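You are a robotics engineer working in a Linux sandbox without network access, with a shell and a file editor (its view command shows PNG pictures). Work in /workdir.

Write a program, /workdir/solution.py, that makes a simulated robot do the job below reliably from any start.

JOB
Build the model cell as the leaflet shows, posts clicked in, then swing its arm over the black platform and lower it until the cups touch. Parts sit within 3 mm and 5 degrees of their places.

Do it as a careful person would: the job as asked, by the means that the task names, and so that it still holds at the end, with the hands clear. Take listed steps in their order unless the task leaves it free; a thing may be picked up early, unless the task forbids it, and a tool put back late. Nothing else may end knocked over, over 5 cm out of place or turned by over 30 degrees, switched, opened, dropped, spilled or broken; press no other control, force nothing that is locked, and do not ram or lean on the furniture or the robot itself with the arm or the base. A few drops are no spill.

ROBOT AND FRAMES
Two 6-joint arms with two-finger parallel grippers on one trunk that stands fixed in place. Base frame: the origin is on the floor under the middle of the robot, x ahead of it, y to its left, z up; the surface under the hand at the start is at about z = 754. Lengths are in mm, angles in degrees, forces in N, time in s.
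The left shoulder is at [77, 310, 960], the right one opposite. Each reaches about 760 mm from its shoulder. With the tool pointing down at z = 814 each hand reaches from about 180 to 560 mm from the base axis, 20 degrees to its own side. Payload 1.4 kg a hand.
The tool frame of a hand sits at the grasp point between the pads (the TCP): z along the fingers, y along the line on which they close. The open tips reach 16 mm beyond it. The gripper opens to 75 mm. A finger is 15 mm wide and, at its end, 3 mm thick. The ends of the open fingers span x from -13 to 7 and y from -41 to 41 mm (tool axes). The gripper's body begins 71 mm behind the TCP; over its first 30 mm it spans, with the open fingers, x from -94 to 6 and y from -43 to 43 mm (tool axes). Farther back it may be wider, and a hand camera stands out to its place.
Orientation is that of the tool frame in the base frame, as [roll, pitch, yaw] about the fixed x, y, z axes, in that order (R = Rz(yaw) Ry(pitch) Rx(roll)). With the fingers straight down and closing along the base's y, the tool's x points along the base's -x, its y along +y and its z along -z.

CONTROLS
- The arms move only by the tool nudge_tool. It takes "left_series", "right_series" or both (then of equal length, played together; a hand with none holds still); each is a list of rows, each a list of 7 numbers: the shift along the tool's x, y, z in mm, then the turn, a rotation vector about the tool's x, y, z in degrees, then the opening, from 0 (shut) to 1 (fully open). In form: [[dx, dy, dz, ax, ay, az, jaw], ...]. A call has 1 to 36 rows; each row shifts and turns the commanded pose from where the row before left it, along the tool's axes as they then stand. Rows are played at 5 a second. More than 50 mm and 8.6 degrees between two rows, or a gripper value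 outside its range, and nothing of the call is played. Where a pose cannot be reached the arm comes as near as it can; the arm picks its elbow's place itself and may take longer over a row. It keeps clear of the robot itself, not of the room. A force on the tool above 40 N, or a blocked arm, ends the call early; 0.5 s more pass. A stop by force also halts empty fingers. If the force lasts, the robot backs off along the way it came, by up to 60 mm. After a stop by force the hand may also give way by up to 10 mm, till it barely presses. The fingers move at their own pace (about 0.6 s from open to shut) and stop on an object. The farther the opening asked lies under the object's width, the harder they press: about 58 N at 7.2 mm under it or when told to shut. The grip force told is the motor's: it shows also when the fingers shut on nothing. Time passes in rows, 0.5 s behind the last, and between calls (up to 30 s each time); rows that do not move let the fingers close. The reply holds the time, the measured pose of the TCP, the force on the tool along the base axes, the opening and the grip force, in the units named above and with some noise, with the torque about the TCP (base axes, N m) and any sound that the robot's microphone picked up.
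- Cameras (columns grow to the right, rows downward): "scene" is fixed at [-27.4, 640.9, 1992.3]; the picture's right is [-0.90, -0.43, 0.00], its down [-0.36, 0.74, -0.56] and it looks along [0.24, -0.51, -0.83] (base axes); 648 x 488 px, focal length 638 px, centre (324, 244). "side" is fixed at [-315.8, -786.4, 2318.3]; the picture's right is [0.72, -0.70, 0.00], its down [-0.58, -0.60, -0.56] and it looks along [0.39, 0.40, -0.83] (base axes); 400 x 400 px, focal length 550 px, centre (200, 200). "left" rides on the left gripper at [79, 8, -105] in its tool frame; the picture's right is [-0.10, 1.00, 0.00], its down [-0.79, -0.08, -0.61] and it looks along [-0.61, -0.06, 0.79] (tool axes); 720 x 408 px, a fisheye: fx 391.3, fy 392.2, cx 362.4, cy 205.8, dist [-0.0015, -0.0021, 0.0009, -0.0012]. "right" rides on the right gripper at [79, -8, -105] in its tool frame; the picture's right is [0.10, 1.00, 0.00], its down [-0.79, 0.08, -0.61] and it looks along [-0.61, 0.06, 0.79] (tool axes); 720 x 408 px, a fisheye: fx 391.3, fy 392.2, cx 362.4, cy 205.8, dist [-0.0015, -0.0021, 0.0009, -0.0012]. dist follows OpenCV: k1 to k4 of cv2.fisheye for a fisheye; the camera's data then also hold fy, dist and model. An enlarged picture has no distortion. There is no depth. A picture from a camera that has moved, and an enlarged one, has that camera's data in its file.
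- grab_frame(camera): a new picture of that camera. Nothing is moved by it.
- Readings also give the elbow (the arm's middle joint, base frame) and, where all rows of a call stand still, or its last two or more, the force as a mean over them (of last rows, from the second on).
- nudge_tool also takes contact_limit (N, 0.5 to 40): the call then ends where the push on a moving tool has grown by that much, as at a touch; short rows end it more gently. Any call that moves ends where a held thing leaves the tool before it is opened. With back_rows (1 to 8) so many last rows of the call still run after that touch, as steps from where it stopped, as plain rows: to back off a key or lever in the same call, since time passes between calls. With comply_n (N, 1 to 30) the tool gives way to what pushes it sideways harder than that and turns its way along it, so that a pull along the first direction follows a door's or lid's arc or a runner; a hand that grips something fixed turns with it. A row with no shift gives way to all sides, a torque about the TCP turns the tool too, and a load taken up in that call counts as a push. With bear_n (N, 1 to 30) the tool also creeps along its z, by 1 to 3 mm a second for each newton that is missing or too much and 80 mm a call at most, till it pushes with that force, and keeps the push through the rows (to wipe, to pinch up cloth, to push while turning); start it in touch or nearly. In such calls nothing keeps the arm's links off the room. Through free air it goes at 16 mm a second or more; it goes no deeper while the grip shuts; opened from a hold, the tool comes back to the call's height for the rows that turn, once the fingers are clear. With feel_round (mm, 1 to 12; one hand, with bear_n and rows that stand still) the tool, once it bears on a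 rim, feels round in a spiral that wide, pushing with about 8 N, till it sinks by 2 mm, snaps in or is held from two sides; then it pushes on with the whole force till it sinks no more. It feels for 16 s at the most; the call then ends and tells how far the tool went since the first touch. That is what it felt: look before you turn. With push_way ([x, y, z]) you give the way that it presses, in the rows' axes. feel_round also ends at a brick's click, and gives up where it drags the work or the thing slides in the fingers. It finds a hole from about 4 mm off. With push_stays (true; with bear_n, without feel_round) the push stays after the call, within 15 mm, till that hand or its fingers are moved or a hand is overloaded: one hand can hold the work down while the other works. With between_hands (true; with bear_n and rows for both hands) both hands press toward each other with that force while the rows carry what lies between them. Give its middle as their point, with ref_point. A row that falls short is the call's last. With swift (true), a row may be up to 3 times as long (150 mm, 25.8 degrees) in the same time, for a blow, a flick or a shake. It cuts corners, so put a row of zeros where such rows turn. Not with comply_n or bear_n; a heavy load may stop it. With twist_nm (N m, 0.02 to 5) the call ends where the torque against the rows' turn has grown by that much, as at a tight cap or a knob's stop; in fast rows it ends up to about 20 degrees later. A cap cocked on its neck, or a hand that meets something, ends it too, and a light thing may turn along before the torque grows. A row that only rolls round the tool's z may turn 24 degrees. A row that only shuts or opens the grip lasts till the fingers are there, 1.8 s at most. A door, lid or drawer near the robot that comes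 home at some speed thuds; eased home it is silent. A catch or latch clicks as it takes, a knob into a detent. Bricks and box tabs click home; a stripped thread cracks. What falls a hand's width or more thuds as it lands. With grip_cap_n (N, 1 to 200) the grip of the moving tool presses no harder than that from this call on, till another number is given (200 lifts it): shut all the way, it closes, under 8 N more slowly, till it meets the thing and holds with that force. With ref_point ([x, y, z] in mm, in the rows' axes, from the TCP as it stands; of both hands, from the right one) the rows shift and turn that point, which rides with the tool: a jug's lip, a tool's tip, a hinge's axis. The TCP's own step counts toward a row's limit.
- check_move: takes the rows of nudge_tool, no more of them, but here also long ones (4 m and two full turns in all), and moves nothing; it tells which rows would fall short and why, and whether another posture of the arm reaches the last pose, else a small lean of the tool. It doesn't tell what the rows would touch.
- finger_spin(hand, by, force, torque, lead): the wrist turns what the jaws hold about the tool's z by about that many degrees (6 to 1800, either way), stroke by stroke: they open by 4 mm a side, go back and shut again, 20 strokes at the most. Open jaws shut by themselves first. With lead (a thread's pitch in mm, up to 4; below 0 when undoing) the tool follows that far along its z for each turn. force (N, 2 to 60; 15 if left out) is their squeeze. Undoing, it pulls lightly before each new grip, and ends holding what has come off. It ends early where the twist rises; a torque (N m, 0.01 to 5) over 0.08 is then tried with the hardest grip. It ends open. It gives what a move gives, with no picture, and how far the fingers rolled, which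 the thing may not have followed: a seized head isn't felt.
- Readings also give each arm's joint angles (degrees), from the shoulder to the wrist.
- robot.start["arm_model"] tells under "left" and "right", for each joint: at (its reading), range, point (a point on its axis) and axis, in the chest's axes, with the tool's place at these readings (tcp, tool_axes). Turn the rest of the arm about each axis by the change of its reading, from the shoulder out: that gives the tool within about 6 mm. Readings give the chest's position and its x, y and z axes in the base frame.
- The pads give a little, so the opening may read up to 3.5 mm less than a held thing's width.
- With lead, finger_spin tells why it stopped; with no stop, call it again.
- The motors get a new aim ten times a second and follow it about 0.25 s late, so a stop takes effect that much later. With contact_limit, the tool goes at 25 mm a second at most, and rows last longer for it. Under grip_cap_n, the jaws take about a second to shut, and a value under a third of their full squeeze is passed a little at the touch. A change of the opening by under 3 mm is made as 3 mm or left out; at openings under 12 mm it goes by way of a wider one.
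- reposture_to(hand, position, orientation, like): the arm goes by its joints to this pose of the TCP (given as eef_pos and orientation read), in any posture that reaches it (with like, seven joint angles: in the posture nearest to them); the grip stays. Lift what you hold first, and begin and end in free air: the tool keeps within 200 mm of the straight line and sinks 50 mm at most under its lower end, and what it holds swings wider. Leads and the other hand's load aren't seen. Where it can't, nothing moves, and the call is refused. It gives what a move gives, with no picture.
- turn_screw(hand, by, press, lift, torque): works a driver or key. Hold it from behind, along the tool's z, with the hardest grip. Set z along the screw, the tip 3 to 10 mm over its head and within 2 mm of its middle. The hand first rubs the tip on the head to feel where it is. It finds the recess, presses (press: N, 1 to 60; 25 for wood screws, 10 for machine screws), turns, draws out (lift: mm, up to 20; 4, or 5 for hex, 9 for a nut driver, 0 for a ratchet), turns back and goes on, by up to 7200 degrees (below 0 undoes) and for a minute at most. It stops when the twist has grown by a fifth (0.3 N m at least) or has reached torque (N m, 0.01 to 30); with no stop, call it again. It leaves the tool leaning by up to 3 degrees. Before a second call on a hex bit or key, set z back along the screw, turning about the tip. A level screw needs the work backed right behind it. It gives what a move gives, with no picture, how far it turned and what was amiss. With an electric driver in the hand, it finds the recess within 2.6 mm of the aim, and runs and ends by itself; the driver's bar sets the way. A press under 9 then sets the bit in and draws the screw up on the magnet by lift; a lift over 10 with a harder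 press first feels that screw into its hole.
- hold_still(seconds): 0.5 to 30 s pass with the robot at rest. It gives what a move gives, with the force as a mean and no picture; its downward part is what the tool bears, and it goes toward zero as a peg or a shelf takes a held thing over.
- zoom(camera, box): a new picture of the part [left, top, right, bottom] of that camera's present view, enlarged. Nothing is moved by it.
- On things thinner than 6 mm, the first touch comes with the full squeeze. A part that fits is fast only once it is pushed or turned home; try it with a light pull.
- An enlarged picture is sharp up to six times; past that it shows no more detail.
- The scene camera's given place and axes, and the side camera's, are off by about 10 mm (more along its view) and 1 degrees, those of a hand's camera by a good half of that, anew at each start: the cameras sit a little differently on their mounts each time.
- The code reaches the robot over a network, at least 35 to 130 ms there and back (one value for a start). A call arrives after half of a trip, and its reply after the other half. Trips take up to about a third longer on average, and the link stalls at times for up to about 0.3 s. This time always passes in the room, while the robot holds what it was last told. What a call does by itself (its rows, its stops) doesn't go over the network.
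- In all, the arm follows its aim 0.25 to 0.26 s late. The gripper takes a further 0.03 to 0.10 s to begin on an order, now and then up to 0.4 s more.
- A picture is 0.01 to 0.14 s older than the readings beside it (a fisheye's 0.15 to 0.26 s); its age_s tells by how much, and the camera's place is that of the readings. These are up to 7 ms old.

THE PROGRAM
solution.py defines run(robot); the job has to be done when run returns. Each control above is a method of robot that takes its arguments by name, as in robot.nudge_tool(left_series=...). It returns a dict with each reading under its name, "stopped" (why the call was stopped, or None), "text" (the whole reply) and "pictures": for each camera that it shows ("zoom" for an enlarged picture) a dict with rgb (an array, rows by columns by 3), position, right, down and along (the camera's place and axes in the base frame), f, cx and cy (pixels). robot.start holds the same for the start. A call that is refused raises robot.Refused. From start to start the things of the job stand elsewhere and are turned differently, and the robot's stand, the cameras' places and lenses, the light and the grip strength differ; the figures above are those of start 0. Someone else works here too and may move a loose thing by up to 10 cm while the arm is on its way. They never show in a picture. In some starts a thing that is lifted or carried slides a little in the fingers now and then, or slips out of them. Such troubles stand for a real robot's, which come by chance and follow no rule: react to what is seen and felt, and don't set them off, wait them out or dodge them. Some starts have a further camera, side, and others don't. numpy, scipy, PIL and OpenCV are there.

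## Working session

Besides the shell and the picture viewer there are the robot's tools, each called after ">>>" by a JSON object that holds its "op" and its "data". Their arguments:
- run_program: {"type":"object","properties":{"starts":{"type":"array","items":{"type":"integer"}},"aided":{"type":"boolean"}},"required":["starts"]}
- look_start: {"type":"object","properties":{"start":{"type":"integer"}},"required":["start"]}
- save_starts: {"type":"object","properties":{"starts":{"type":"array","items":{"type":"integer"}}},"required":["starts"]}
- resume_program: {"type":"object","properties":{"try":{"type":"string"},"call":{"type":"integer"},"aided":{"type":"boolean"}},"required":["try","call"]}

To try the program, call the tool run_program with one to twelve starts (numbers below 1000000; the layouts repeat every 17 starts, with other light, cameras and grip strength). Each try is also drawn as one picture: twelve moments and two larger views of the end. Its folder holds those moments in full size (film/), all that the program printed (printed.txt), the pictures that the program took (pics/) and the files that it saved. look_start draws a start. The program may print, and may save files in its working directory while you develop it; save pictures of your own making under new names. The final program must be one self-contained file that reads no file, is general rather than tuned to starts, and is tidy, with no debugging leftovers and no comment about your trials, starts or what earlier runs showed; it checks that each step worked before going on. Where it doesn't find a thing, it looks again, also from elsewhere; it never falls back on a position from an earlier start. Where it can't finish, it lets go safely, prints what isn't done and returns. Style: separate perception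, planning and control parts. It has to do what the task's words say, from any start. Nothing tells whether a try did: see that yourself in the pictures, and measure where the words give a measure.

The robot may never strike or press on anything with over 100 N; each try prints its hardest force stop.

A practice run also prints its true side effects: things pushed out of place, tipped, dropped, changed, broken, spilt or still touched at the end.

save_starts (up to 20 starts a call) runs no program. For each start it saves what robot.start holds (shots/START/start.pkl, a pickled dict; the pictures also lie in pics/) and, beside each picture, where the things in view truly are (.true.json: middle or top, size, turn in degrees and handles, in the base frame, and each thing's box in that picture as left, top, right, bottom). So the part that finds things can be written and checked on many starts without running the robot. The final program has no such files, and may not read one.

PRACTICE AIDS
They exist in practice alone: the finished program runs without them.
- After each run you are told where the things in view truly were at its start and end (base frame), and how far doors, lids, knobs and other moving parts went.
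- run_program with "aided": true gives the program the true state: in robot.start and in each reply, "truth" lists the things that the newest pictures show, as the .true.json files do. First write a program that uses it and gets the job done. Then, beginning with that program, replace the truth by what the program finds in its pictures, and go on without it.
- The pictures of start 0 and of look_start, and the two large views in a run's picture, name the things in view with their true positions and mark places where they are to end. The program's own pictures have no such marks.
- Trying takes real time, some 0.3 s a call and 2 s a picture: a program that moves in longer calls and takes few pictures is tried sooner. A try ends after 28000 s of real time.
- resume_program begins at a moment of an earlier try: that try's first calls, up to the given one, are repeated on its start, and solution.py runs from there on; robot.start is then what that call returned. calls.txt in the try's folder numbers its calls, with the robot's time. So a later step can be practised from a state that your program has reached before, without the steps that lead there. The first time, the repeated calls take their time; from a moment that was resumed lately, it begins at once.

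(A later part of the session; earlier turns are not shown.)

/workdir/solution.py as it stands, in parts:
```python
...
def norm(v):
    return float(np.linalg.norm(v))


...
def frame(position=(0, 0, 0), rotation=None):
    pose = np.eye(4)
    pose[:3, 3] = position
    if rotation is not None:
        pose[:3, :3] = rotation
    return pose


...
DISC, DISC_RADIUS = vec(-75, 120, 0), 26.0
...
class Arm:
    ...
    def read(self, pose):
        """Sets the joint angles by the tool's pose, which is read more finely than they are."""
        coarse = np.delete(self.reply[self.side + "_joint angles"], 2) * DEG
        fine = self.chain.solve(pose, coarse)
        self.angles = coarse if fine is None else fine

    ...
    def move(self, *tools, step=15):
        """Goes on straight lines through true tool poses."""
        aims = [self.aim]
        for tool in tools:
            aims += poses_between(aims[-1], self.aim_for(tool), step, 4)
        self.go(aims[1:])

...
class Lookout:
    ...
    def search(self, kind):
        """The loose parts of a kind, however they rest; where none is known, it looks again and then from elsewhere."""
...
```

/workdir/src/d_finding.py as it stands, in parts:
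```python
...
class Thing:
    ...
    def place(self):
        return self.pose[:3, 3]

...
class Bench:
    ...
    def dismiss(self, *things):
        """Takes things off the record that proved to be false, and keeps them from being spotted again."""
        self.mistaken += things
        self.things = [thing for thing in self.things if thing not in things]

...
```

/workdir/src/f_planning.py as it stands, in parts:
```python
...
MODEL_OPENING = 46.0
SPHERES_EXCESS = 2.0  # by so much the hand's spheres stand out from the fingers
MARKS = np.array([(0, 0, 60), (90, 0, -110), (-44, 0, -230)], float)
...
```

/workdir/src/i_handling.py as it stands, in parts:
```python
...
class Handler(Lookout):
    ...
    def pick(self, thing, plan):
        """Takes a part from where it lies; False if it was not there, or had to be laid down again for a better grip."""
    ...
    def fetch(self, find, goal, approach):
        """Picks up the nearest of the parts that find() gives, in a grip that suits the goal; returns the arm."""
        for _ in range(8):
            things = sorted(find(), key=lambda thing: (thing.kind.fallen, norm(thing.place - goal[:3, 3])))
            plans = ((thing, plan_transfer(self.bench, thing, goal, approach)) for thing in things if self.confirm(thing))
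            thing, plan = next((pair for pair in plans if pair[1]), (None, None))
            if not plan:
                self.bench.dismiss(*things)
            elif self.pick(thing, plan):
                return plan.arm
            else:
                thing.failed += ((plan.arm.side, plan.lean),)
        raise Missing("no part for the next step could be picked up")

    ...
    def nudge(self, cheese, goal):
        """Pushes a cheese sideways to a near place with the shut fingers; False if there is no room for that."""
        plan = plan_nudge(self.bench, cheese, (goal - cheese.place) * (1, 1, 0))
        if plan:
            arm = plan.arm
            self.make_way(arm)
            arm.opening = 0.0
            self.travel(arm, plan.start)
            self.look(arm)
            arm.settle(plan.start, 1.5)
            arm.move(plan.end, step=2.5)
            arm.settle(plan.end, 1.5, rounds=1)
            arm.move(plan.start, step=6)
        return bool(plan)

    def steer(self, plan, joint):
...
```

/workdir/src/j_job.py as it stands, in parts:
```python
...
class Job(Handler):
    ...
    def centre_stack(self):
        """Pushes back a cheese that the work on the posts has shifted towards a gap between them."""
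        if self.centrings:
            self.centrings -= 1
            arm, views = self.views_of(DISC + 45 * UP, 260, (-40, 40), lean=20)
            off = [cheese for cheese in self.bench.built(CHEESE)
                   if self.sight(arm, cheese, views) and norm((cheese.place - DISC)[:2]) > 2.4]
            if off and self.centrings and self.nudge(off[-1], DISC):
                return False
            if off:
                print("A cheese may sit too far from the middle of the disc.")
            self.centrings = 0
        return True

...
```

```bash
cd /workdir && grep -n "failed" src/*.py | cut -c1-200; grep -nE " plan |TROUBLE" runs/052_start129/out.txt | head -12 | cut -c1-160; sed -n 104,116p runs/052_start129/out.txt | cut -c1-220; grep -n "class Bench" -A110 src/d_finding.py
```

```text
src/d_finding.py:224:    failed: tuple = ()  # the hand and its lean in each attempt to take it that came to nothing
src/f_planning.py:202:                score = pick.score + put.score - cost - 8 * thing.failed.count((arm.side, lean)) ** 2
src/i_handling.py:25:            if len(thing.failed) > 1 or not self.survey(thing):
src/i_handling.py:96:                thing.failed += ((plan.arm.side, plan.lean),)
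39:  98.9 c22  plan cheese [-72. 244.   1.] (346, 'right', 0, -60, 75) t10.2
45: 171.5 c24  plan cheese [-71. 244.   1.] (345, 'left', 0, -60, 75) t4.3
86: 254.0 c50  plan cheese [-220.  184.    1.] (303, 'left', -10, -60, 75) t3.5
96: 268.1 c55 TROUBLE Barred the left arm did not get through its move
113: 285.8 c62  plan cheese [-220.  187.    1.] (308, 'right', -10, 60, 75) t3.4
144: 374.3 c82  plan cheese [-164.  304.    1.] (333, 'left', 10, -60, 75) t3.4
198: 500.3 c113  plan post [ 44. 244.   0.] (291, 'left', 10, -75, 32) t2.3
247: 634.8 c148  plan post [ 44. 296.   0.] (313, 'left', 0, -75, 32) t2.5
253: 643.7 c150  plan post [ 45. 295.   0.] (314, 'left', 10, -75, 32) t1.7
299: 733.8 c184  plan post [ 44. 344.   0.] (310, 'left', 10, -15, 32) t1.9
370: 881.1 c231  plan platform [-136. -356.   -5.] (350, 'right', 10, -90, 75) t0.3
 276.5 c59   resting cheese False h0 tilt [-0. -0.] d [ 0.  -0.   0.   5.8  1.2  0.1] 0.55/93 0.03/6 TRUE [-75. 119.  15.] 82.0
 276.6 c59   resting cheese [-75.3 119.3  15. ] h-0 tilt [0. 0.] d [-0.   0.  -0.  -0.3 -0.7  0. ] *0.92/257 TRUE [-75. 119.  15.] 82.0
 276.6 c59   resting cheese [-75.3 119.3  15. ] h-0 tilt [0. 0.] d [-0.  0. -0.  0. -0. -0.] *0.92/257 TRUE [-75. 119.  15.] 82.0
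 276.7 c59  stock [('ch', -164.0, 304.0), ('ch', -220.0, 187.0), ('po', 44.0, 244.0), ('po', 44.0, 344.0), ('po', 44.0, 296.0), ('pl', -136.0, -356.0)] t0.0
 276.7 c59   route 2 clear 72..82 q [-45.  -0. 108.  60.  87. -10.] t0.0
 281.0 c60    play l 18  p[-183.5  615.3  206.5] h35 l11 err [1.4 0.9 0.1] r0.8 F [2. 0. 1.] w 75.0
 282.2 c62   plate sh 0.85 n 341 rot [ 0.39 -0.3   0.07] tcp [ 2.1 -6.  16.9]
 282.4 c62   plate sh 0.74 n 199 rot [ 0.56  0.38 -0.89] tcp [18.2 -3.6 -0.1]
 282.4 c62  stock [('ch', -164.0, 304.0), ('ch', -220.0, 187.0), ('po', 44.0, 244.0), ('po', 44.0, 344.0), ('po', 44.0, 296.0), ('pl', -136.0, -356.0)] t0.0
 285.8 c62  plan cheese [-220.  187.    1.] (308, 'right', -10, 60, 75) t3.4
 305.7 c62   route 3 clear 82..25 q [63. 56. 55. 80. 88.  1.] t19.9
 331.5 c63    play r 26  p[-219.9  186.9   86.7] h60 l-10 err [-1.1 -1.8  1.4] r0.4 F [-1. -1.  0.] w 75.0
 332.8 c64   plate sh 0.99 n 139 rot [ 0.39 -0.25 -0.06] tcp [ 0.6  0.8 -0.6]
402:class Bench:
403-    """What is known of the things on the table and of the arms above it."""
404-
405-    def __init__(self):
406-        self.things = []
407-        self.fixtures = []
408-        self.rack = []  # the holes in which the posts stood at first
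409-        self.mistaken = []
410-        self.vacated = []
411-        self.missed = DISC  # where a part last went missing
412-        self.setting = FIRST_SETTING
413-        self.arms = []
414-
415-    def standing(self, but=None, model=None):
416-        """All that does not make way, but for one thing; the model's solids may be given."""
417-        parts = [thing.solid for thing in self.things if thing is not but]
418-        return parts + self.fixtures + placed_at(self.chest, STAND) + (model or model_solids(self.setting))
419-
420-    def solids(self, arm, but=None):
421-        """All that is in an arm's way or sight, but for one thing."""
422-        return self.standing(but) + [solid for other in self.arms if other is not arm for solid in arm_solids(other.posture)]
423-
424-    def robot_solids(self):
425-        return placed_at(self.chest, STAND) + [solid for arm in self.arms for solid in arm_solids(arm.posture)]
426-
427-    @property
428-    def chest(self):
429-        return self.arms[-1].calibration.base @ self.arms[-1].chest
430-
431-    def loose(self, *kinds):
432-        return [thing for thing in self.things if thing.kind in kinds and not thing.built]
433-
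434-    def built(self, kind):
435-        return [thing for thing in self.things if thing.kind is kind and thing.built]
436-
437-    @property
438-    def holes(self):
439-        """The plate's holes, and those from which posts were taken."""
440-        return HOLES + [old.place for old in self.vacated if old.kind is POST]
441-
442-    def dismiss(self, *things):
443-        """Takes things off the record that proved to be false, and keeps them from being spotted again."""
444-        self.mistaken += things
445-        self.things = [thing for thing in self.things if thing not in things]
446-
447-    def take_stock(self, views):
448-        """Forgets loose parts where the views show nothing, and adds those that they show instead."""
449-        def gone(thing):
450-            points = carry(thing.pose, thing.kind.spheres[:, :3]) + np.vstack([ring(9, 0, 6), 0 * UP])[:, None]
451-            return any(np.mean(view.sample(view.colours.empty, pixels) * view.shows(pixels), 1).min() > 0.7
452-                       for view, pixels in ((view, view.project(points)) for view in views))
453-
454-        self.things = [thing for thing in self.things if thing.built or not gone(thing)]
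455-        floor = Floor(carry(self.chest, (BEAM_FRONT + 300, 0, 0)), 330, 760)
456-        obstacles = Obstacles(self.fixtures + model_solids(self.setting))
457-        for view in views:
458-            view.hide(box_corners((-FOOT_HALF, FOOT_HALF), (-FOOT_HALF, FOOT_HALF), (0, FOOT_Z)))
459-        for thing in self.things:
460-            cover(views, thing)
461-        for kinds, count in KIT.items():
462-            for kind in kinds:
463-                parts = self.things + [arm.load for arm in self.arms if arm.load]
464-                wanted = count - sum(part.kind in kinds for part in parts)
465-                if wanted > 0:
466-                    self.add_spotted(views, obstacles, kind, kind.spot(views, floor, wanted + 3), wanted)
467-
468-    def add_spotted(self, views, obstacles, kind, poses, wanted):
469-        """Puts the likeliest parts of a kind on the record, so many at most."""
470-        if kind is POST:
471-            poses = poses + spot_leaning_posts(views, self.rack)
472-        taken = [thing.place for thing in self.things + self.mistaken if thing.kind is kind]
473-        spotted = [Thing(kind, pose) for pose in poses if all(norm(pose[:3, 3] - place) > 25 for place in taken)]
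474-        for thing in sorted(spotted, key=lambda thing: -credit(views, thing, obstacles)):
475-            if wanted > 0 and credit(views, thing, obstacles) > (0.65 if kind.fallen else 0.45):
476-                self.things.append(thing)
477-                cover(views, thing)
478-                wanted -= 1
479-
480-
```

```bash
cd /workdir && python3 - <<'P'
import re
def sub(f,a,b):
    s=open(f).read(); assert s.count(a)==1,(f,a,s.count(a)); open(f,'w').write(s.replace(a,b))
sub('src/d_finding.py',"failed: tuple = ()  # the hand and its lean in each attempt to take it that came to nothing","attempts: tuple = ()  # the hand and its lean in each attempt to take it")
sub('src/f_planning.py',"thing.failed.count(","thing.attempts.count(")
sub('src/i_handling.py',"len(thing.failed) > 1","len(thing.attempts) > 2")
sub('src/i_handling.py',"""                self.bench.dismiss(*things)
            elif self.pick(thing, plan):
                return plan.arm
            else:
                thing.failed += ((plan.arm.side, plan.lean),)
""","""                self.bench.dismiss(*things)
                continue
            thing.attempts += ((plan.arm.side, plan.lean),)
            if self.pick(thing, plan):
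                return plan.arm
""")
sub('src/f_planning.py',"SPHERES_EXCESS = 2.0  # by so much the hand's spheres stand out from the fingers","SPHERES_EXCESS = 0.8  # by about so much the hand's spheres stand out from the fingers")
sub('src/i_handling.py',"""            arm.move(plan.start, step=6)
        return bool(plan)""","""            arm.move(plan.start, step=6)
            cheese.pose = frame((*goal[:2], cheese.place[2]))
        return bool(plan)""")
sub('src/j_job.py',"norm((cheese.place - DISC)[:2]) > 2.4]","norm((cheese.place - DISC)[:2]) > 2.2]")
P
grep -n "failed" src/*.py; grep -n "def hand_spheres" -A22 src/*.py; ./build.sh final; python3 -m pyflakes solution.py 2>&1 | head
```

```text
src/b_parts.py:104:def hand_spheres(width):
src/b_parts.py-105-    """The hand with its fingers this far apart, as rows of x, y, z and radius in the tool's axes."""
src/b_parts.py-106-    finger = [(x, thick / 2, z, thick / 2) for z, thick, xs in (
src/b_parts.py-107-        (13, 5, (4, -4)), (2, 7, (3, -8, -19)), (-12, 9, (2, -15, -32)), (-25, 14, (0, -20, -45)),
src/b_parts.py-108-        (-40, 19, (-2, -25, -50, -70)), (-55, 24, (-5, -30, -55, -85)), (-70, 24, (-5, -35))) for x in xs]
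src/b_parts.py-109-    spheres = [(x, sign * (y + width / 2), z, radius) for x, y, z, radius in finger for sign in (1, -1)]
src/b_parts.py-110-    spheres += [(x, y, -86, 17) for x in (-10, -44, -78) for y in (-28, 0, 28)]
src/b_parts.py-111-    spheres += [(x, y, -77, 8) for x in (0, -88) for y in (-37, 37)]
src/b_parts.py-112-    spheres += [(-44, 0, z, 31) for z in (-115, -145, -175, -205)] + [(-82, 0, -108, 17)]
src/b_parts.py-113-    spheres += [(87, 0, -115, 26), (55, 0, -121, 11), (30, 0, -124, 11), (5, 0, -127, 11)]
src/b_parts.py-114-    return np.array(spheres, float)
src/b_parts.py-115-
src/b_parts.py-116-
2451 solution.py
python3.13: No module named pyflakes
```

```bash
cd /workdir && python3 - <<'P'
import ast,re,collections
src=open('solution.py').read(); t=ast.parse(src)
names=collections.Counter(re.findall(r'[A-Za-z_][A-Za-z_0-9]*',src))
defs=set()
for n in ast.walk(t):
    if isinstance(n,(ast.FunctionDef,ast.ClassDef)): defs.add(n.name)
    if isinstance(n,ast.Name) and isinstance(n.ctx,ast.Store): defs.add(n.id)
    if isinstance(n,ast.alias): defs.add(n.asname or n.name)
    if isinstance(n,ast.Attribute) and isinstance(n.ctx,ast.Store): defs.add(n.attr)
print('once:',[d for d in defs if names[d]==1])
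print('longest',max(map(len,src.splitlines())))
print([l for l in src.splitlines() if re.search(r'open\(|pickle|truth|start \d|run \d|trial|debug|practice',l,re.I)])
P
cp solution.py /tmp/final_053.py; rm -rf /tmp/src_backup_14; cp -r src /tmp/src_backup_14; sed -n 1,40p solution.py
```

```text
once: ['run']
longest 134
[]
"""Builds the model cell: cheeses on the disc, posts round them, platform in its corners, arm swung and lowered.

Lengths are in mm. Places are given in the cell's frame: its origin lies on the red plate under the
turret's axis, z points up, and the disc lies towards -x and +y. The arms' readings are some degrees
off, so every picture of the plate also calibrates the arm that carries the camera.
"""
import re
from collections import namedtuple
from contextlib import suppress
from copy import copy
from dataclasses import dataclass, replace
from functools import cached_property
from itertools import product

import cv2
import numpy as np
from scipy.sparse.csgraph import dijkstra
from scipy.spatial.transform import Rotation


class Trouble(Exception):
    """A step that cannot be completed."""


class Missing(Trouble):
    """A part that could not be found on the whole table, or not be picked up in many attempts."""


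# ---------------------------------------------------------------------------------------------
# Geometry
# ---------------------------------------------------------------------------------------------

UP = np.array([0.0, 0.0, 1.0])
DEG = np.pi / 180


def vec(*values):
    return np.array(values, float)
```

>>> {"op": "run_program", "data": {"starts": [133,134,135,137,138,139,140,141,142,143,144,145]}}

```text
start 133: the program ran to its end; ended at 486 s after 252 calls; force stops 0; side effects: none; picture: runs/053_start133/film.png
truly, at the start (base frame, mm): model platform middle [337.0, -279.0, 749.0], turned -87.0 degrees; model cheese middle [242.0, 196.0, 755.0], turned -30.0 degrees; model cheese middle [587.0, 427.0, 755.0], turned -63.0 degrees; model cheese middle [357.0, 411.0, 755.0], turned -123.0 degrees; magazine post middle [490.0, 368.0, 808.0], turned -90.0 degrees; magazine post middle [490.0, 320.0, 808.0], turned -90.0 degrees; magazine post middle [490.0, 272.0, 808.0], turned -90.0 degrees; model arm middle [458.0, 4.0, 907.0], turned to 35.0 degrees (shut -6.0, open 40.0); model arm turret middle [446.0, 35.0, 803.0], turned to 70.0 degrees (shut -25.0, open 85.0); model cell leaflet middle [689.0, 82.0, 873.0], turned -80.0 degrees
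truly, at the end (base frame, mm): model platform middle [353.0, -94.0, 763.0], turned -128.0 degrees; model cheese middle [371.0, 145.0, 769.0], turned 90.0 degrees; model cheese middle [370.0, 145.0, 829.0], turned 180.0 degrees; model cheese middle [369.0, 145.0, 799.0], turned -168.0 degrees; magazine post middle [353.0, 116.0, 809.0], turned -30.0 degrees; magazine post middle [353.0, 174.0, 809.0], turned -150.0 degrees; magazine post middle [403.0, 145.0, 809.0], turned -135.0 degrees
truly, parts that move: model arm turns from -6 (shut) to 40 (open) degrees: 35 at the start, -0.1 to 35.4 on the way, -0.1 at the end; model arm turret turns from -25 (shut) to 85 (open) degrees: 70 at the start, -0.3 to 70 on the way, 0.1 at the end
The cell is built and its arm is lowered.

start 134: the program ran to its end; ended at 507 s after 252 calls; force stops 0; side effects: none; picture: runs/053_start134/film.png
truly, at the start (base frame, mm): model platform middle [446.0, -501.0, 749.0], turned -117.0 degrees; model cheese middle [254.0, 132.0, 755.0], turned -120.0 degrees; model cheese middle [553.0, 41.0, 755.0], turned -155.0 degrees; model cheese middle [439.0, 308.0, 755.0], turned 79.0 degrees; magazine post middle [490.0, 168.0, 808.0], turned -90.0 degrees; magazine post middle [490.0, 120.0, 808.0], turned -90.0 degrees; magazine post middle [490.0, 72.0, 808.0], turned -90.0 degrees; model arm middle [458.0, -196.0, 907.0], turned to 35.0 degrees (shut -6.0, open 40.0); model arm turret middle [446.0, -165.0, 803.0], turned to 70.0 degrees (shut -25.0, open 85.0); model cell leaflet middle [702.0, -102.0, 873.0], turned -90.0 degrees
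truly, at the end (base frame, mm): model platform middle [353.0, -293.0, 763.0], turned -128.0 degrees; model cheese middle [370.0, -56.0, 799.0], turned -60.0 degrees; model cheese middle [370.0, -54.0, 769.0], turned 145.0 degrees; model cheese middle [369.0, -55.0, 829.0], turned 34.0 degrees; magazine post middle [353.0, -84.0, 809.0], turned -45.0 degrees; magazine post middle [353.0, -26.0, 809.0], turned -89.0 degrees; magazine post middle [403.0, -55.0, 809.0], turned -104.0 degrees; model arm middle [400.0, -233.0, 884.0], turned to -0.1 degrees (shut -6.0, open 40.0); model arm turret middle [454.0, -172.0, 803.0], turned to 0.1 degrees (shut -25.0, open 85.0)
truly, parts that move: model arm turns from -6 (shut) to 40 (open) degrees: 35 at the start, -0.1 to 36.2 on the way, -0.1 at the end; model arm turret turns from -25 (shut) to 85 (open) degrees: 70 at the start, -0.5 to 70.4 on the way, 0.1 at the end
The cell is built and its arm is lowered.

start 135: the program ran to its end; ended at 581 s after 291 calls; force stops 0; side effects: none; picture: runs/053_start135/film.png
truly, at the start (base frame, mm): model platform middle [376.0, -492.0, 749.0], turned 175.0 degrees; model cheese middle [493.0, 287.0, 755.0], turned 66.0 degrees; model cheese middle [307.0, 121.0, 755.0], turned -44.0 degrees; model cheese middle [310.0, 236.0, 755.0], turned -130.0 degrees; magazine post middle [490.0, 168.0, 808.0], turned -90.0 degrees; magazine post middle [490.0, 120.0, 808.0], turned -90.0 degrees; magazine post middle [490.0, 72.0, 808.0], turned -90.0 degrees; model arm middle [458.0, -196.0, 907.0], turned to 35.0 degrees (shut -6.0, open 40.0); model arm turret middle [446.0, -165.0, 803.0], turned to 70.0 degrees (shut -25.0, open 85.0);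 model cell leaflet middle [660.0, -219.0, 873.0], turned -102.0 degrees
truly, at the end (base frame, mm): model platform middle [353.0, -293.0, 763.0], turned -128.0 degrees; model cheese middle [370.0, -55.0, 829.0], turned 21.0 degrees; model cheese middle [370.0, -55.0, 769.0], turned -29.0 degrees; model cheese middle [370.0, -54.0, 799.0], turned -100.0 degrees; magazine post middle [353.0, -84.0, 809.0], turned -16.0 degrees; magazine post middle [353.0, -26.0, 809.0], turned -45.0 degrees; magazine post middle [403.0, -55.0, 809.0], turned -134.0 degrees; model arm middle [400.0, -233.0, 884.0], turned to -0.1 degrees (shut -6.0, open 40.0); model arm turret middle [454.0, -172.0, 803.0], turned to 0.4 degrees (shut -25.0, open 85.0)
truly, parts that move: model arm turns from -6 (shut) to 40 (open) degrees: 35 at the start, -0.1 to 36.3 on the way, -0.1 at the end; model arm turret turns from -25 (shut) to 85 (open) degrees: 70 at the start, -0.1 to 70.2 on the way, 0.4 at the end
The cell is built and its arm is lowered.

start 137: the program ran to its end; ended at 469 s after 251 calls; force stops 0; side effects: none; picture: runs/053_start137/film.png
truly, at the start (base frame, mm): model platform middle [378.0, -370.0, 749.0], turned -37.0 degrees; model cheese middle [349.0, 251.0, 755.0], turned -124.0 degrees; model cheese middle [564.0, 147.0, 755.0], turned 50.0 degrees; model cheese middle [575.0, 295.0, 755.0], turned -65.0 degrees; magazine post middle [490.0, 268.0, 808.0], turned -90.0 degrees; magazine post middle [490.0, 220.0, 808.0], turned -90.0 degrees; magazine post middle [490.0, 172.0, 808.0], turned -90.0 degrees; model arm middle [458.0, -96.0, 907.0], turned to 35.0 degrees (shut -6.0, open 40.0); model arm turret middle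 [446.0, -65.0, 803.0], turned to 70.0 degrees (shut -25.0, open 85.0); model cell leaflet middle [649.0, -191.0, 873.0], turned -84.0 degrees
truly, at the end (base frame, mm): model platform middle [353.0, -193.0, 763.0], turned -128.0 degrees; model cheese middle [370.0, 44.0, 769.0], turned -34.0 degrees; model cheese middle [370.0, 45.0, 799.0], turned 36.0 degrees; model cheese middle [371.0, 45.0, 829.0], turned -81.0 degrees; magazine post middle [353.0, 16.0, 809.0], turned -30.0 degrees; magazine post middle [353.0, 74.0, 809.0], turned -91.0 degrees; magazine post middle [403.0, 45.0, 809.0], turned -164.0 degrees; model arm middle [400.0, -134.0, 884.0], turned to -0.1 degrees (shut -6.0, open 40.0)
truly, parts that move: model arm turns from -6 (shut) to 40 (open) degrees: 35 at the start, -0.1 to 35.7 on the way, -0.1 at the end; model arm turret turns from -25 (shut) to 85 (open) degrees: 70 at the start, -0.6 to 70.4 on the way, 0.5 at the end
The cell is built and its arm is lowered.

start 138: the program ran to its end; ended at 540 s after 280 calls; force stops 0; side effects: none; picture: runs/053_start138/film.png
truly, at the start (base frame, mm): model platform middle [299.0, -464.0, 749.0], turned -131.0 degrees; model cheese middle [571.0, 146.0, 755.0], turned -88.0 degrees; model cheese middle [326.0, 213.0, 755.0], turned 40.0 degrees; model cheese middle [236.0, 265.0, 755.0], turned -63.0 degrees; magazine post middle [490.0, 218.0, 808.0], turned -90.0 degrees; magazine post middle [490.0, 170.0, 808.0], turned -90.0 degrees; magazine post middle [490.0, 122.0, 808.0], turned -90.0 degrees; model arm middle [458.0, -146.0, 907.0], turned to 35.0 degrees (shut -6.0, open 40.0); model arm turret middle [446.0, -115.0, 803.0], turned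 to 70.0 degrees (shut -25.0, open 85.0); model cell leaflet middle [709.0, -128.0, 873.0], turned -103.0 degrees
truly, at the end (base frame, mm): model platform middle [353.0, -243.0, 763.0], turned -128.0 degrees; model cheese middle [370.0, -5.0, 799.0], turned -28.0 degrees; model cheese middle [371.0, -5.0, 769.0], turned 130.0 degrees; model cheese middle [370.0, -5.0, 829.0], turned -79.0 degrees; magazine post middle [353.0, -34.0, 809.0], turned -16.0 degrees; magazine post middle [353.0, 24.0, 809.0], turned -60.0 degrees; magazine post middle [403.0, -5.0, 809.0], turned -150.0 degrees; model arm middle [401.0, -184.0, 884.0], turned to -0.1 degrees (shut -6.0, open 40.0); model arm turret middle [454.0, -122.0, 803.0], turned to 1.3 degrees (shut -25.0, open 85.0)
truly, parts that move: model arm turns from -6 (shut) to 40 (open) degrees: 35 at the start, -0.1 to 35.8 on the way, -0.1 at the end; model arm turret turns from -25 (shut) to 85 (open) degrees: 70 at the start, 0 to 70 on the way, 1.3 at the end
The cell is built and its arm is lowered.

start 139: the program ran to its end; ended at 487 s after 261 calls; force stops 0; side effects: none; picture: runs/053_start139/film.png
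truly, at the start (base frame, mm): model platform middle [274.0, -458.0, 749.0], turned -31.0 degrees; model cheese middle [416.0, 76.0, 755.0], turned -7.0 degrees; model cheese middle [538.0, 290.0, 755.0], turned 45.0 degrees; model cheese middle [376.0, 315.0, 755.0], turned -64.0 degrees; magazine post middle [490.0, 168.0, 808.0], turned -90.0 degrees; magazine post middle [490.0, 120.0, 808.0], turned -90.0 degrees; magazine post middle [490.0, 72.0, 808.0], turned -90.0 degrees; model arm middle [458.0, -196.0, 907.0], turned to 35.0 degrees (shut -6.0, open 40.0); model arm turret middle [446.0, -165.0, 803.0], turned to 70.0 degrees (shut -25.0, open 85.0); model cell leaflet middle [667.0, -174.0, 873.0], turned -98.0 degrees
truly, at the end (base frame, mm): model platform middle [353.0, -293.0, 763.0], turned 52.0 degrees; model cheese middle [369.0, -55.0, 769.0], turned -82.0 degrees; model cheese middle [370.0, -55.0, 829.0], turned -15.0 degrees; model cheese middle [370.0, -54.0, 799.0], turned -34.0 degrees; magazine post middle [353.0, -84.0, 809.0], turned -30.0 degrees; magazine post middle [353.0, -26.0, 809.0], turned -90.0 degrees; magazine post middle [403.0, -55.0, 809.0], turned -60.0 degrees; model arm middle [400.0, -233.0, 884.0], turned to -0.1 degrees (shut -6.0, open 40.0); model arm turret middle [454.0, -172.0, 803.0], turned to 0.1 degrees (shut -25.0, open 85.0)
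truly, parts that move: model arm turns from -6 (shut) to 40 (open) degrees: 35 at the start, -0.1 to 35.8 on the way, -0.1 at the end; model arm turret turns from -25 (shut) to 85 (open) degrees: 70 at the start, -0.8 to 70 on the way, 0.1 at the end
The cell is built and its arm is lowered.

start 140: the program ran to its end; ended at 509 s after 250 calls; force stops 0; side effects: none; picture: runs/053_start140/film.png
truly, at the start (base frame, mm): model platform middle [358.0, -491.0, 749.0], turned 65.0 degrees; model cheese middle [566.0, 206.0, 755.0], turned -169.0 degrees; model cheese middle [349.0, 243.0, 755.0], turned -12.0 degrees; model cheese middle [226.0, 109.0, 755.0], turned 41.0 degrees; magazine post middle [440.0, 168.0, 808.0], turned -90.0 degrees; magazine post middle [440.0, 120.0, 808.0], turned -90.0 degrees; magazine post middle [440.0, 72.0, 808.0], turned -90.0 degrees; model arm middle [408.0, -196.0, 907.0], turned to 35.0 degrees (shut -6.0, open 40.0); model arm turret middle [396.0, -165.0, 803.0], turned to 70.0 degrees (shut -25.0, open 85.0); model cell leaflet middle [582.0, -279.0, 873.0], turned -92.0 degrees
truly, at the end (base frame, mm): model platform middle [302.0, -294.0, 763.0], turned 52.0 degrees; model cheese middle [321.0, -55.0, 829.0], turned 131.0 degrees; model cheese middle [320.0, -56.0, 799.0], turned -57.0 degrees; model cheese middle [321.0, -55.0, 769.0], turned 146.0 degrees; magazine post middle [303.0, -84.0, 809.0], turned -31.0 degrees; magazine post middle [303.0, -26.0, 809.0], turned -60.0 degrees; magazine post middle [353.0, -55.0, 809.0], turned -151.0 degrees; model arm middle [349.0, -233.0, 884.0], turned to -0.1 degrees (shut -6.0, open 40.0); model arm turret middle [404.0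, -173.0, 803.0], turned to -0.2 degrees (shut -25.0, open 85.0); model cell leaflet middle [582.0, -279.0, 873.0], turned -92.0 degrees
truly, parts that move: model arm turns from -6 (shut) to 40 (open) degrees: 35 at the start, -0.1 to 35.9 on the way, -0.1 at the end; model arm turret turns from -25 (shut) to 85 (open) degrees: 70 at the start, -0.8 to 70.8 on the way, -0.2 at the end
The cell is built and its arm is lowered.

start 141: the program ran to its end; ended at 451 s after 240 calls; force stops 0; side effects: none; picture: runs/053_start141/film.png
truly, at the start (base frame, mm): model platform middle [319.0, -399.0, 749.0], turned -114.0 degrees; model cheese middle [280.0, 400.0, 755.0], turned -147.0 degrees; model cheese middle [597.0, 340.0, 755.0], turned -113.0 degrees; model cheese middle [240.0, 107.0, 755.0], turned 49.0 degrees; magazine post middle [490.0, 268.0, 808.0], turned -90.0 degrees; magazine post middle [490.0, 220.0, 808.0], turned -90.0 degrees; magazine post middle [490.0, 172.0, 808.0], turned -90.0 degrees; model arm middle [458.0, -96.0, 907.0], turned to 35.0 degrees (shut -6.0, open 40.0); model arm turret middle [446.0, -65.0, 803.0], turned to 70.0 degrees (shut -25.0, open 85.0)
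truly, at the end (base frame, mm): model platform middle [353.0, -193.0, 763.0], turned -128.0 degrees; model cheese middle [370.0, 45.0, 799.0], turned -147.0 degrees; model cheese middle [370.0, 45.0, 829.0], turned -142.0 degrees; model cheese middle [371.0, 46.0, 769.0], turned 168.0 degrees; magazine post middle [353.0, 16.0, 809.0], turned -29.0 degrees; magazine post middle [353.0, 74.0, 809.0], turned -74.0 degrees; magazine post middle [403.0, 45.0, 809.0], turned -162.0 degrees; model arm middle [400.0, -134.0, 884.0], turned to -0.1 degrees (shut -6.0, open 40.0)
truly, parts that move: model arm turns from -6 (shut) to 40 (open) degrees: 35 at the start, -0.1 to 35.2 on the way, -0.1 at the end; model arm turret turns from -25 (shut) to 85 (open) degrees: 70 at the start, 0.1 to 70 on the way, 0.8 at the end
The cell is built and its arm is lowered.

start 142: the program ran to its end; ended at 496 s after 262 calls; force stops 0; side effects: none; picture: runs/053_start142/film.png
truly, at the start (base frame, mm): model platform middle [307.0, -293.0, 749.0], turned -131.0 degrees; model cheese middle [560.0, 156.0, 755.0], turned -73.0 degrees; model cheese middle [377.0, 304.0, 755.0], turned -95.0 degrees; model cheese middle [372.0, 198.0, 755.0], turned -131.0 degrees; magazine post middle [490.0, 318.0, 808.0], turned -90.0 degrees; magazine post middle [490.0, 270.0, 808.0], turned -90.0 degrees; magazine post middle [490.0, 222.0, 808.0], turned -90.0 degrees; model arm middle [458.0, -46.0, 907.0], turned to 35.0 degrees (shut -6.0, open 40.0); model arm turret middle [446.0, -15.0, 803.0], turned to 70.0 degrees (shut -25.0, open 85.0)
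truly, at the end (base frame, mm): model platform middle [353.0, -144.0, 763.0], turned 52.0 degrees; model cheese middle [370.0, 95.0, 799.0], turned 2.0 degrees; model cheese middle [369.0, 95.0, 829.0], turned -96.0 degrees; model cheese middle [370.0, 95.0, 769.0], turned 20.0 degrees; magazine post middle [353.0, 66.0, 809.0], turned -30.0 degrees; magazine post middle [353.0, 124.0, 809.0], turned -90.0 degrees; magazine post middle [403.0, 95.0, 809.0], turned -149.0 degrees; model arm middle [400.0, -83.0, 884.0], turned to -0.1 degrees (shut -6.0, open 40.0)
truly, parts that move: model arm turns from -6 (shut) to 40 (open) degrees: 35 at the start, -0.1 to 35.3 on the way, -0.1 at the end; model arm turret turns from -25 (shut) to 85 (open) degrees: 70 at the start, -0.6 to 70.5 on the way, 0.2 at the end
The cell is built and its arm is lowered.

start 143: the program ran to its end; ended at 533 s after 270 calls; force stops 0; side effects: none; picture: runs/053_start143/film.png
truly, at the start (base frame, mm): model platform middle [582.0, -358.0, 749.0], turned 32.0 degrees; model cheese middle [392.0, 260.0, 755.0], turned -148.0 degrees; model cheese middle [295.0, 79.0, 755.0], turned -2.0 degrees; model cheese middle [324.0, 382.0, 755.0], turned 11.0 degrees; magazine post middle [540.0, 268.0, 808.0], turned -90.0 degrees; magazine post middle [540.0, 220.0, 808.0], turned -90.0 degrees; magazine post middle [540.0, 172.0, 808.0], turned -90.0 degrees; model arm middle [508.0, -96.0, 907.0], turned to 35.0 degrees (shut -6.0, open 40.0); model arm turret middle [496.0, -65.0, 803.0], turned to 70.0 degrees (shut -25.0, open 85.0)
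truly, at the end (base frame, mm): model platform middle [403.0, -193.0, 763.0], turned 52.0 degrees; model cheese middle [418.0, 45.0, 799.0], turned -74.0 degrees; model cheese middle [418.0, 45.0, 769.0], turned 13.0 degrees; model cheese middle [418.0, 45.0, 829.0], turned -5.0 degrees; magazine post middle [403.0, 16.0, 809.0], turned -29.0 degrees; magazine post middle [403.0, 74.0, 809.0], turned -150.0 degrees; magazine post middle [453.0, 45.0, 809.0], turned -89.0 degrees; model arm middle [450.0, -134.0, 884.0], turned to -0.1 degrees (shut -6.0, open 40.0)
truly, parts that move: model arm turns from -6 (shut) to 40 (open) degrees: 35 at the start, -0.1 to 35.1 on the way, -0.1 at the end; model arm turret turns from -25 (shut) to 85 (open) degrees: 70 at the start, 0.3 to 70.1 on the way, 0.7 at the end
The cell is built and its arm is lowered.

start 144: the program ran to its end; ended at 490 s after 267 calls; force stops 0; side effects: none; picture: runs/053_start144/film.png
truly, at the start (base frame, mm): model platform middle [462.0, -356.0, 749.0], turned 40.0 degrees; model cheese middle [335.0, 272.0, 755.0], turned -42.0 degrees; model cheese middle [459.0, 315.0, 755.0], turned -61.0 degrees; model cheese middle [640.0, 230.0, 755.0], turned 53.0 degrees; magazine post middle [540.0, 318.0, 808.0], turned -90.0 degrees; magazine post middle [540.0, 270.0, 808.0], turned -90.0 degrees; magazine post middle [540.0, 222.0, 808.0], turned -90.0 degrees; model arm middle [508.0, -46.0, 907.0], turned to 35.0 degrees (shut -6.0, open 40.0); model arm turret middle [496.0, -15.0, 803.0], turned to 70.0 degrees (shut -25.0, open 85.0)
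truly, at the end (base frame, mm): model platform middle [403.0, -144.0, 763.0], turned 52.0 degrees; model cheese middle [420.0, 95.0, 769.0], turned 33.0 degrees; model cheese middle [420.0, 94.0, 799.0], turned -76.0 degrees; model cheese middle [421.0, 95.0, 829.0], turned 8.0 degrees; magazine post middle [403.0, 66.0, 809.0], turned -30.0 degrees; magazine post middle [403.0, 124.0, 809.0], turned -150.0 degrees; magazine post middle [453.0, 95.0, 809.0], turned 135.0 degrees
truly, parts that move: model arm turns from -6 (shut) to 40 (open) degrees: 35 at the start, -0.1 to 35 on the way, -0.1 at the end; model arm turret turns from -25 (shut) to 85 (open) degrees: 70 at the start, -0.3 to 70.4 on the way, 0.3 at the end
The cell is built and its arm is lowered.

start 145: the program ran to its end; ended at 497 s after 241 calls; force stops 0; side effects: none; picture: runs/053_start145/film.png
truly, at the start (base frame, mm): model platform middle [358.0, -409.0, 749.0], turned 46.0 degrees; model cheese middle [568.0, 231.0, 755.0], turned 18.0 degrees; model cheese middle [395.0, 167.0, 755.0], turned -136.0 degrees; model cheese middle [296.0, 110.0, 755.0], turned 142.0 degrees; magazine post middle [490.0, 218.0, 808.0], turned -90.0 degrees; magazine post middle [490.0, 170.0, 808.0], turned -90.0 degrees; magazine post middle [490.0, 122.0, 808.0], turned -90.0 degrees; model arm middle [458.0, -146.0, 907.0], turned to 35.0 degrees (shut -6.0, open 40.0); model arm turret middle [446.0, -115.0, 803.0], turned to 70.0 degrees (shut -25.0, open 85.0)
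truly, at the end (base frame, mm): model platform middle [353.0, -243.0, 763.0], turned 52.0 degrees; model cheese middle [369.0, -5.0, 829.0], turned 48.0 degrees; model cheese middle [370.0, -5.0, 799.0], turned -152.0 degrees; model cheese middle [370.0, -5.0, 769.0], turned 172.0 degrees; magazine post middle [353.0, -34.0, 809.0], turned -15.0 degrees; magazine post middle [353.0, 24.0, 809.0], turned -89.0 degrees; magazine post middle [403.0, -5.0, 809.0], turned 179.0 degrees; model arm middle [401.0, -184.0, 884.0], turned to -0.1 degrees (shut -6.0, open 40.0); model arm turret middle [454.0, -122.0, 803.0], turned to 1.2 degrees (shut -25.0, open 85.0)
truly, parts that move: model arm turns from -6 (shut) to 40 (open) degrees: 35 at the start, -0.1 to 35.2 on the way, -0.1 at the end; model arm turret turns from -25 (shut) to 85 (open) degrees: 70 at the start, 0.1 to 70 on the way, 1.2 at the end
The cell is built and its arm is lowered.
```

```bash
cd /workdir; cat t64.py; ls runs/053_start135; head -12 runs/053_start135/calls.txt | cut -c1-200; for s in 133 134 135 137 138 139 140 141 142 143 144 145; do echo $s pics $(ls runs/053_start$s/pics/*.png 2>/dev/null | wc -l) grips $(grep -c grip_cap runs/053_start$s/calls.txt) $(cat runs/053_start$s/printed.txt | tr '\n' '|'); done
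```

```text
import sys, glob, os
from PIL import Image, ImageDraw
run=sys.argv[1]; a=int(sys.argv[2]) if len(sys.argv)>2 else 0; b=int(sys.argv[3]) if len(sys.argv)>3 else 9999
calls=[int(l.split()[0]) for l in open(f'runs/{run}/calls.txt') if 'grab_frame' in l]
fs=[f for f in sorted(glob.glob(f'runs/{run}/pics/*.png'),key=lambda f:int(os.path.basename(f).split('_')[0])) if not os.path.basename(f).startswith('000')]
calls=calls[len(calls)-len(fs):]
it=[(c,f) for c,f in zip(calls,fs) if a<=c<=b]
W,H,C=160,91,11
im=Image.new('RGB',(W*C,H*((len(it)+C-1)//C)))
for i,(c,f) in enumerate(it):
    t=Image.open(f).convert('RGB').resize((W,H),Image.LANCZOS); ImageDraw.Draw(t).text((2,1),f"{c}{os.path.basename(f).split('_')[1][0]}",fill=(0,255,255))
    im.paste(t,(W*(i%C),H*(i//C)))
im.save(f'v/m_{run}.jpg',quality=88); print(len(it),im.size)
calls.txt
film
film.png
pics
printed.txt
solution.py
1 3.2 s grab_frame
2 3.3 s grab_frame
3 8.4 s nudge_tool
4 8.5 s grab_frame
5 10.7 s nudge_tool
6 10.8 s grab_frame
7 14.2 s nudge_tool
8 14.3 s grab_frame
9 16.8 s nudge_tool
10 16.9 s grab_frame
11 19.0 s nudge_tool
12 23.1 s nudge_tool
133 pics 81 grips 0 The cell is built and its arm is lowered.|
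134 pics 78 grips 0 The cell is built and its arm is lowered.|
135 pics 91 grips 0 The cell is built and its arm is lowered.|
137 pics 79 grips 0 The cell is built and its arm is lowered.|
138 pics 89 grips 0 The cell is built and its arm is lowered.|
139 pics 84 grips 0 The cell is built and its arm is lowered.|
140 pics 80 grips 0 The cell is built and its arm is lowered.|
141 pics 77 grips 0 The cell is built and its arm is lowered.|
142 pics 87 grips 0 The cell is built and its arm is lowered.|
143 pics 89 grips 0 The cell is built and its arm is lowered.|
144 pics 89 grips 0 The cell is built and its arm is lowered.|
145 pics 75 grips 0 The cell is built and its arm is lowered.|
```

View /workdir/runs/053_start135/film.png

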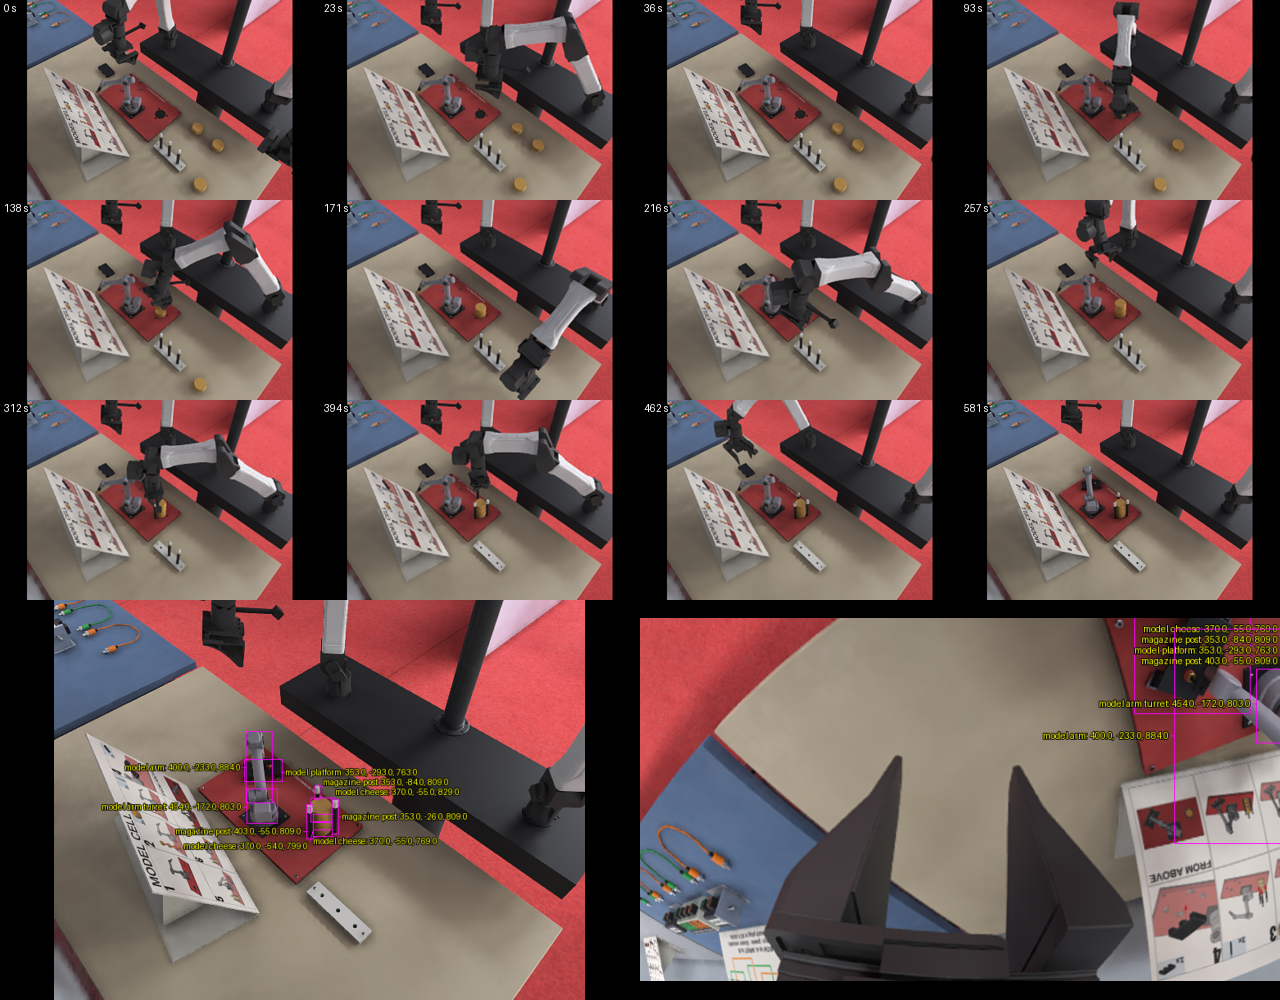

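```bash
cd /workdir && for s in 133 134 135 137 138 139 140 141 142 143 144 145; do python3 t64.py 053_start$s 22 >/dev/null; done; ls v/m_053*
```

```text
v/m_053_start133.jpg
v/m_053_start134.jpg
v/m_053_start135.jpg
v/m_053_start137.jpg
v/m_053_start138.jpg
v/m_053_start139.jpg
v/m_053_start140.jpg
v/m_053_start141.jpg
v/m_053_start142.jpg
v/m_053_start143.jpg
v/m_053_start144.jpg
v/m_053_start145.jpg
```

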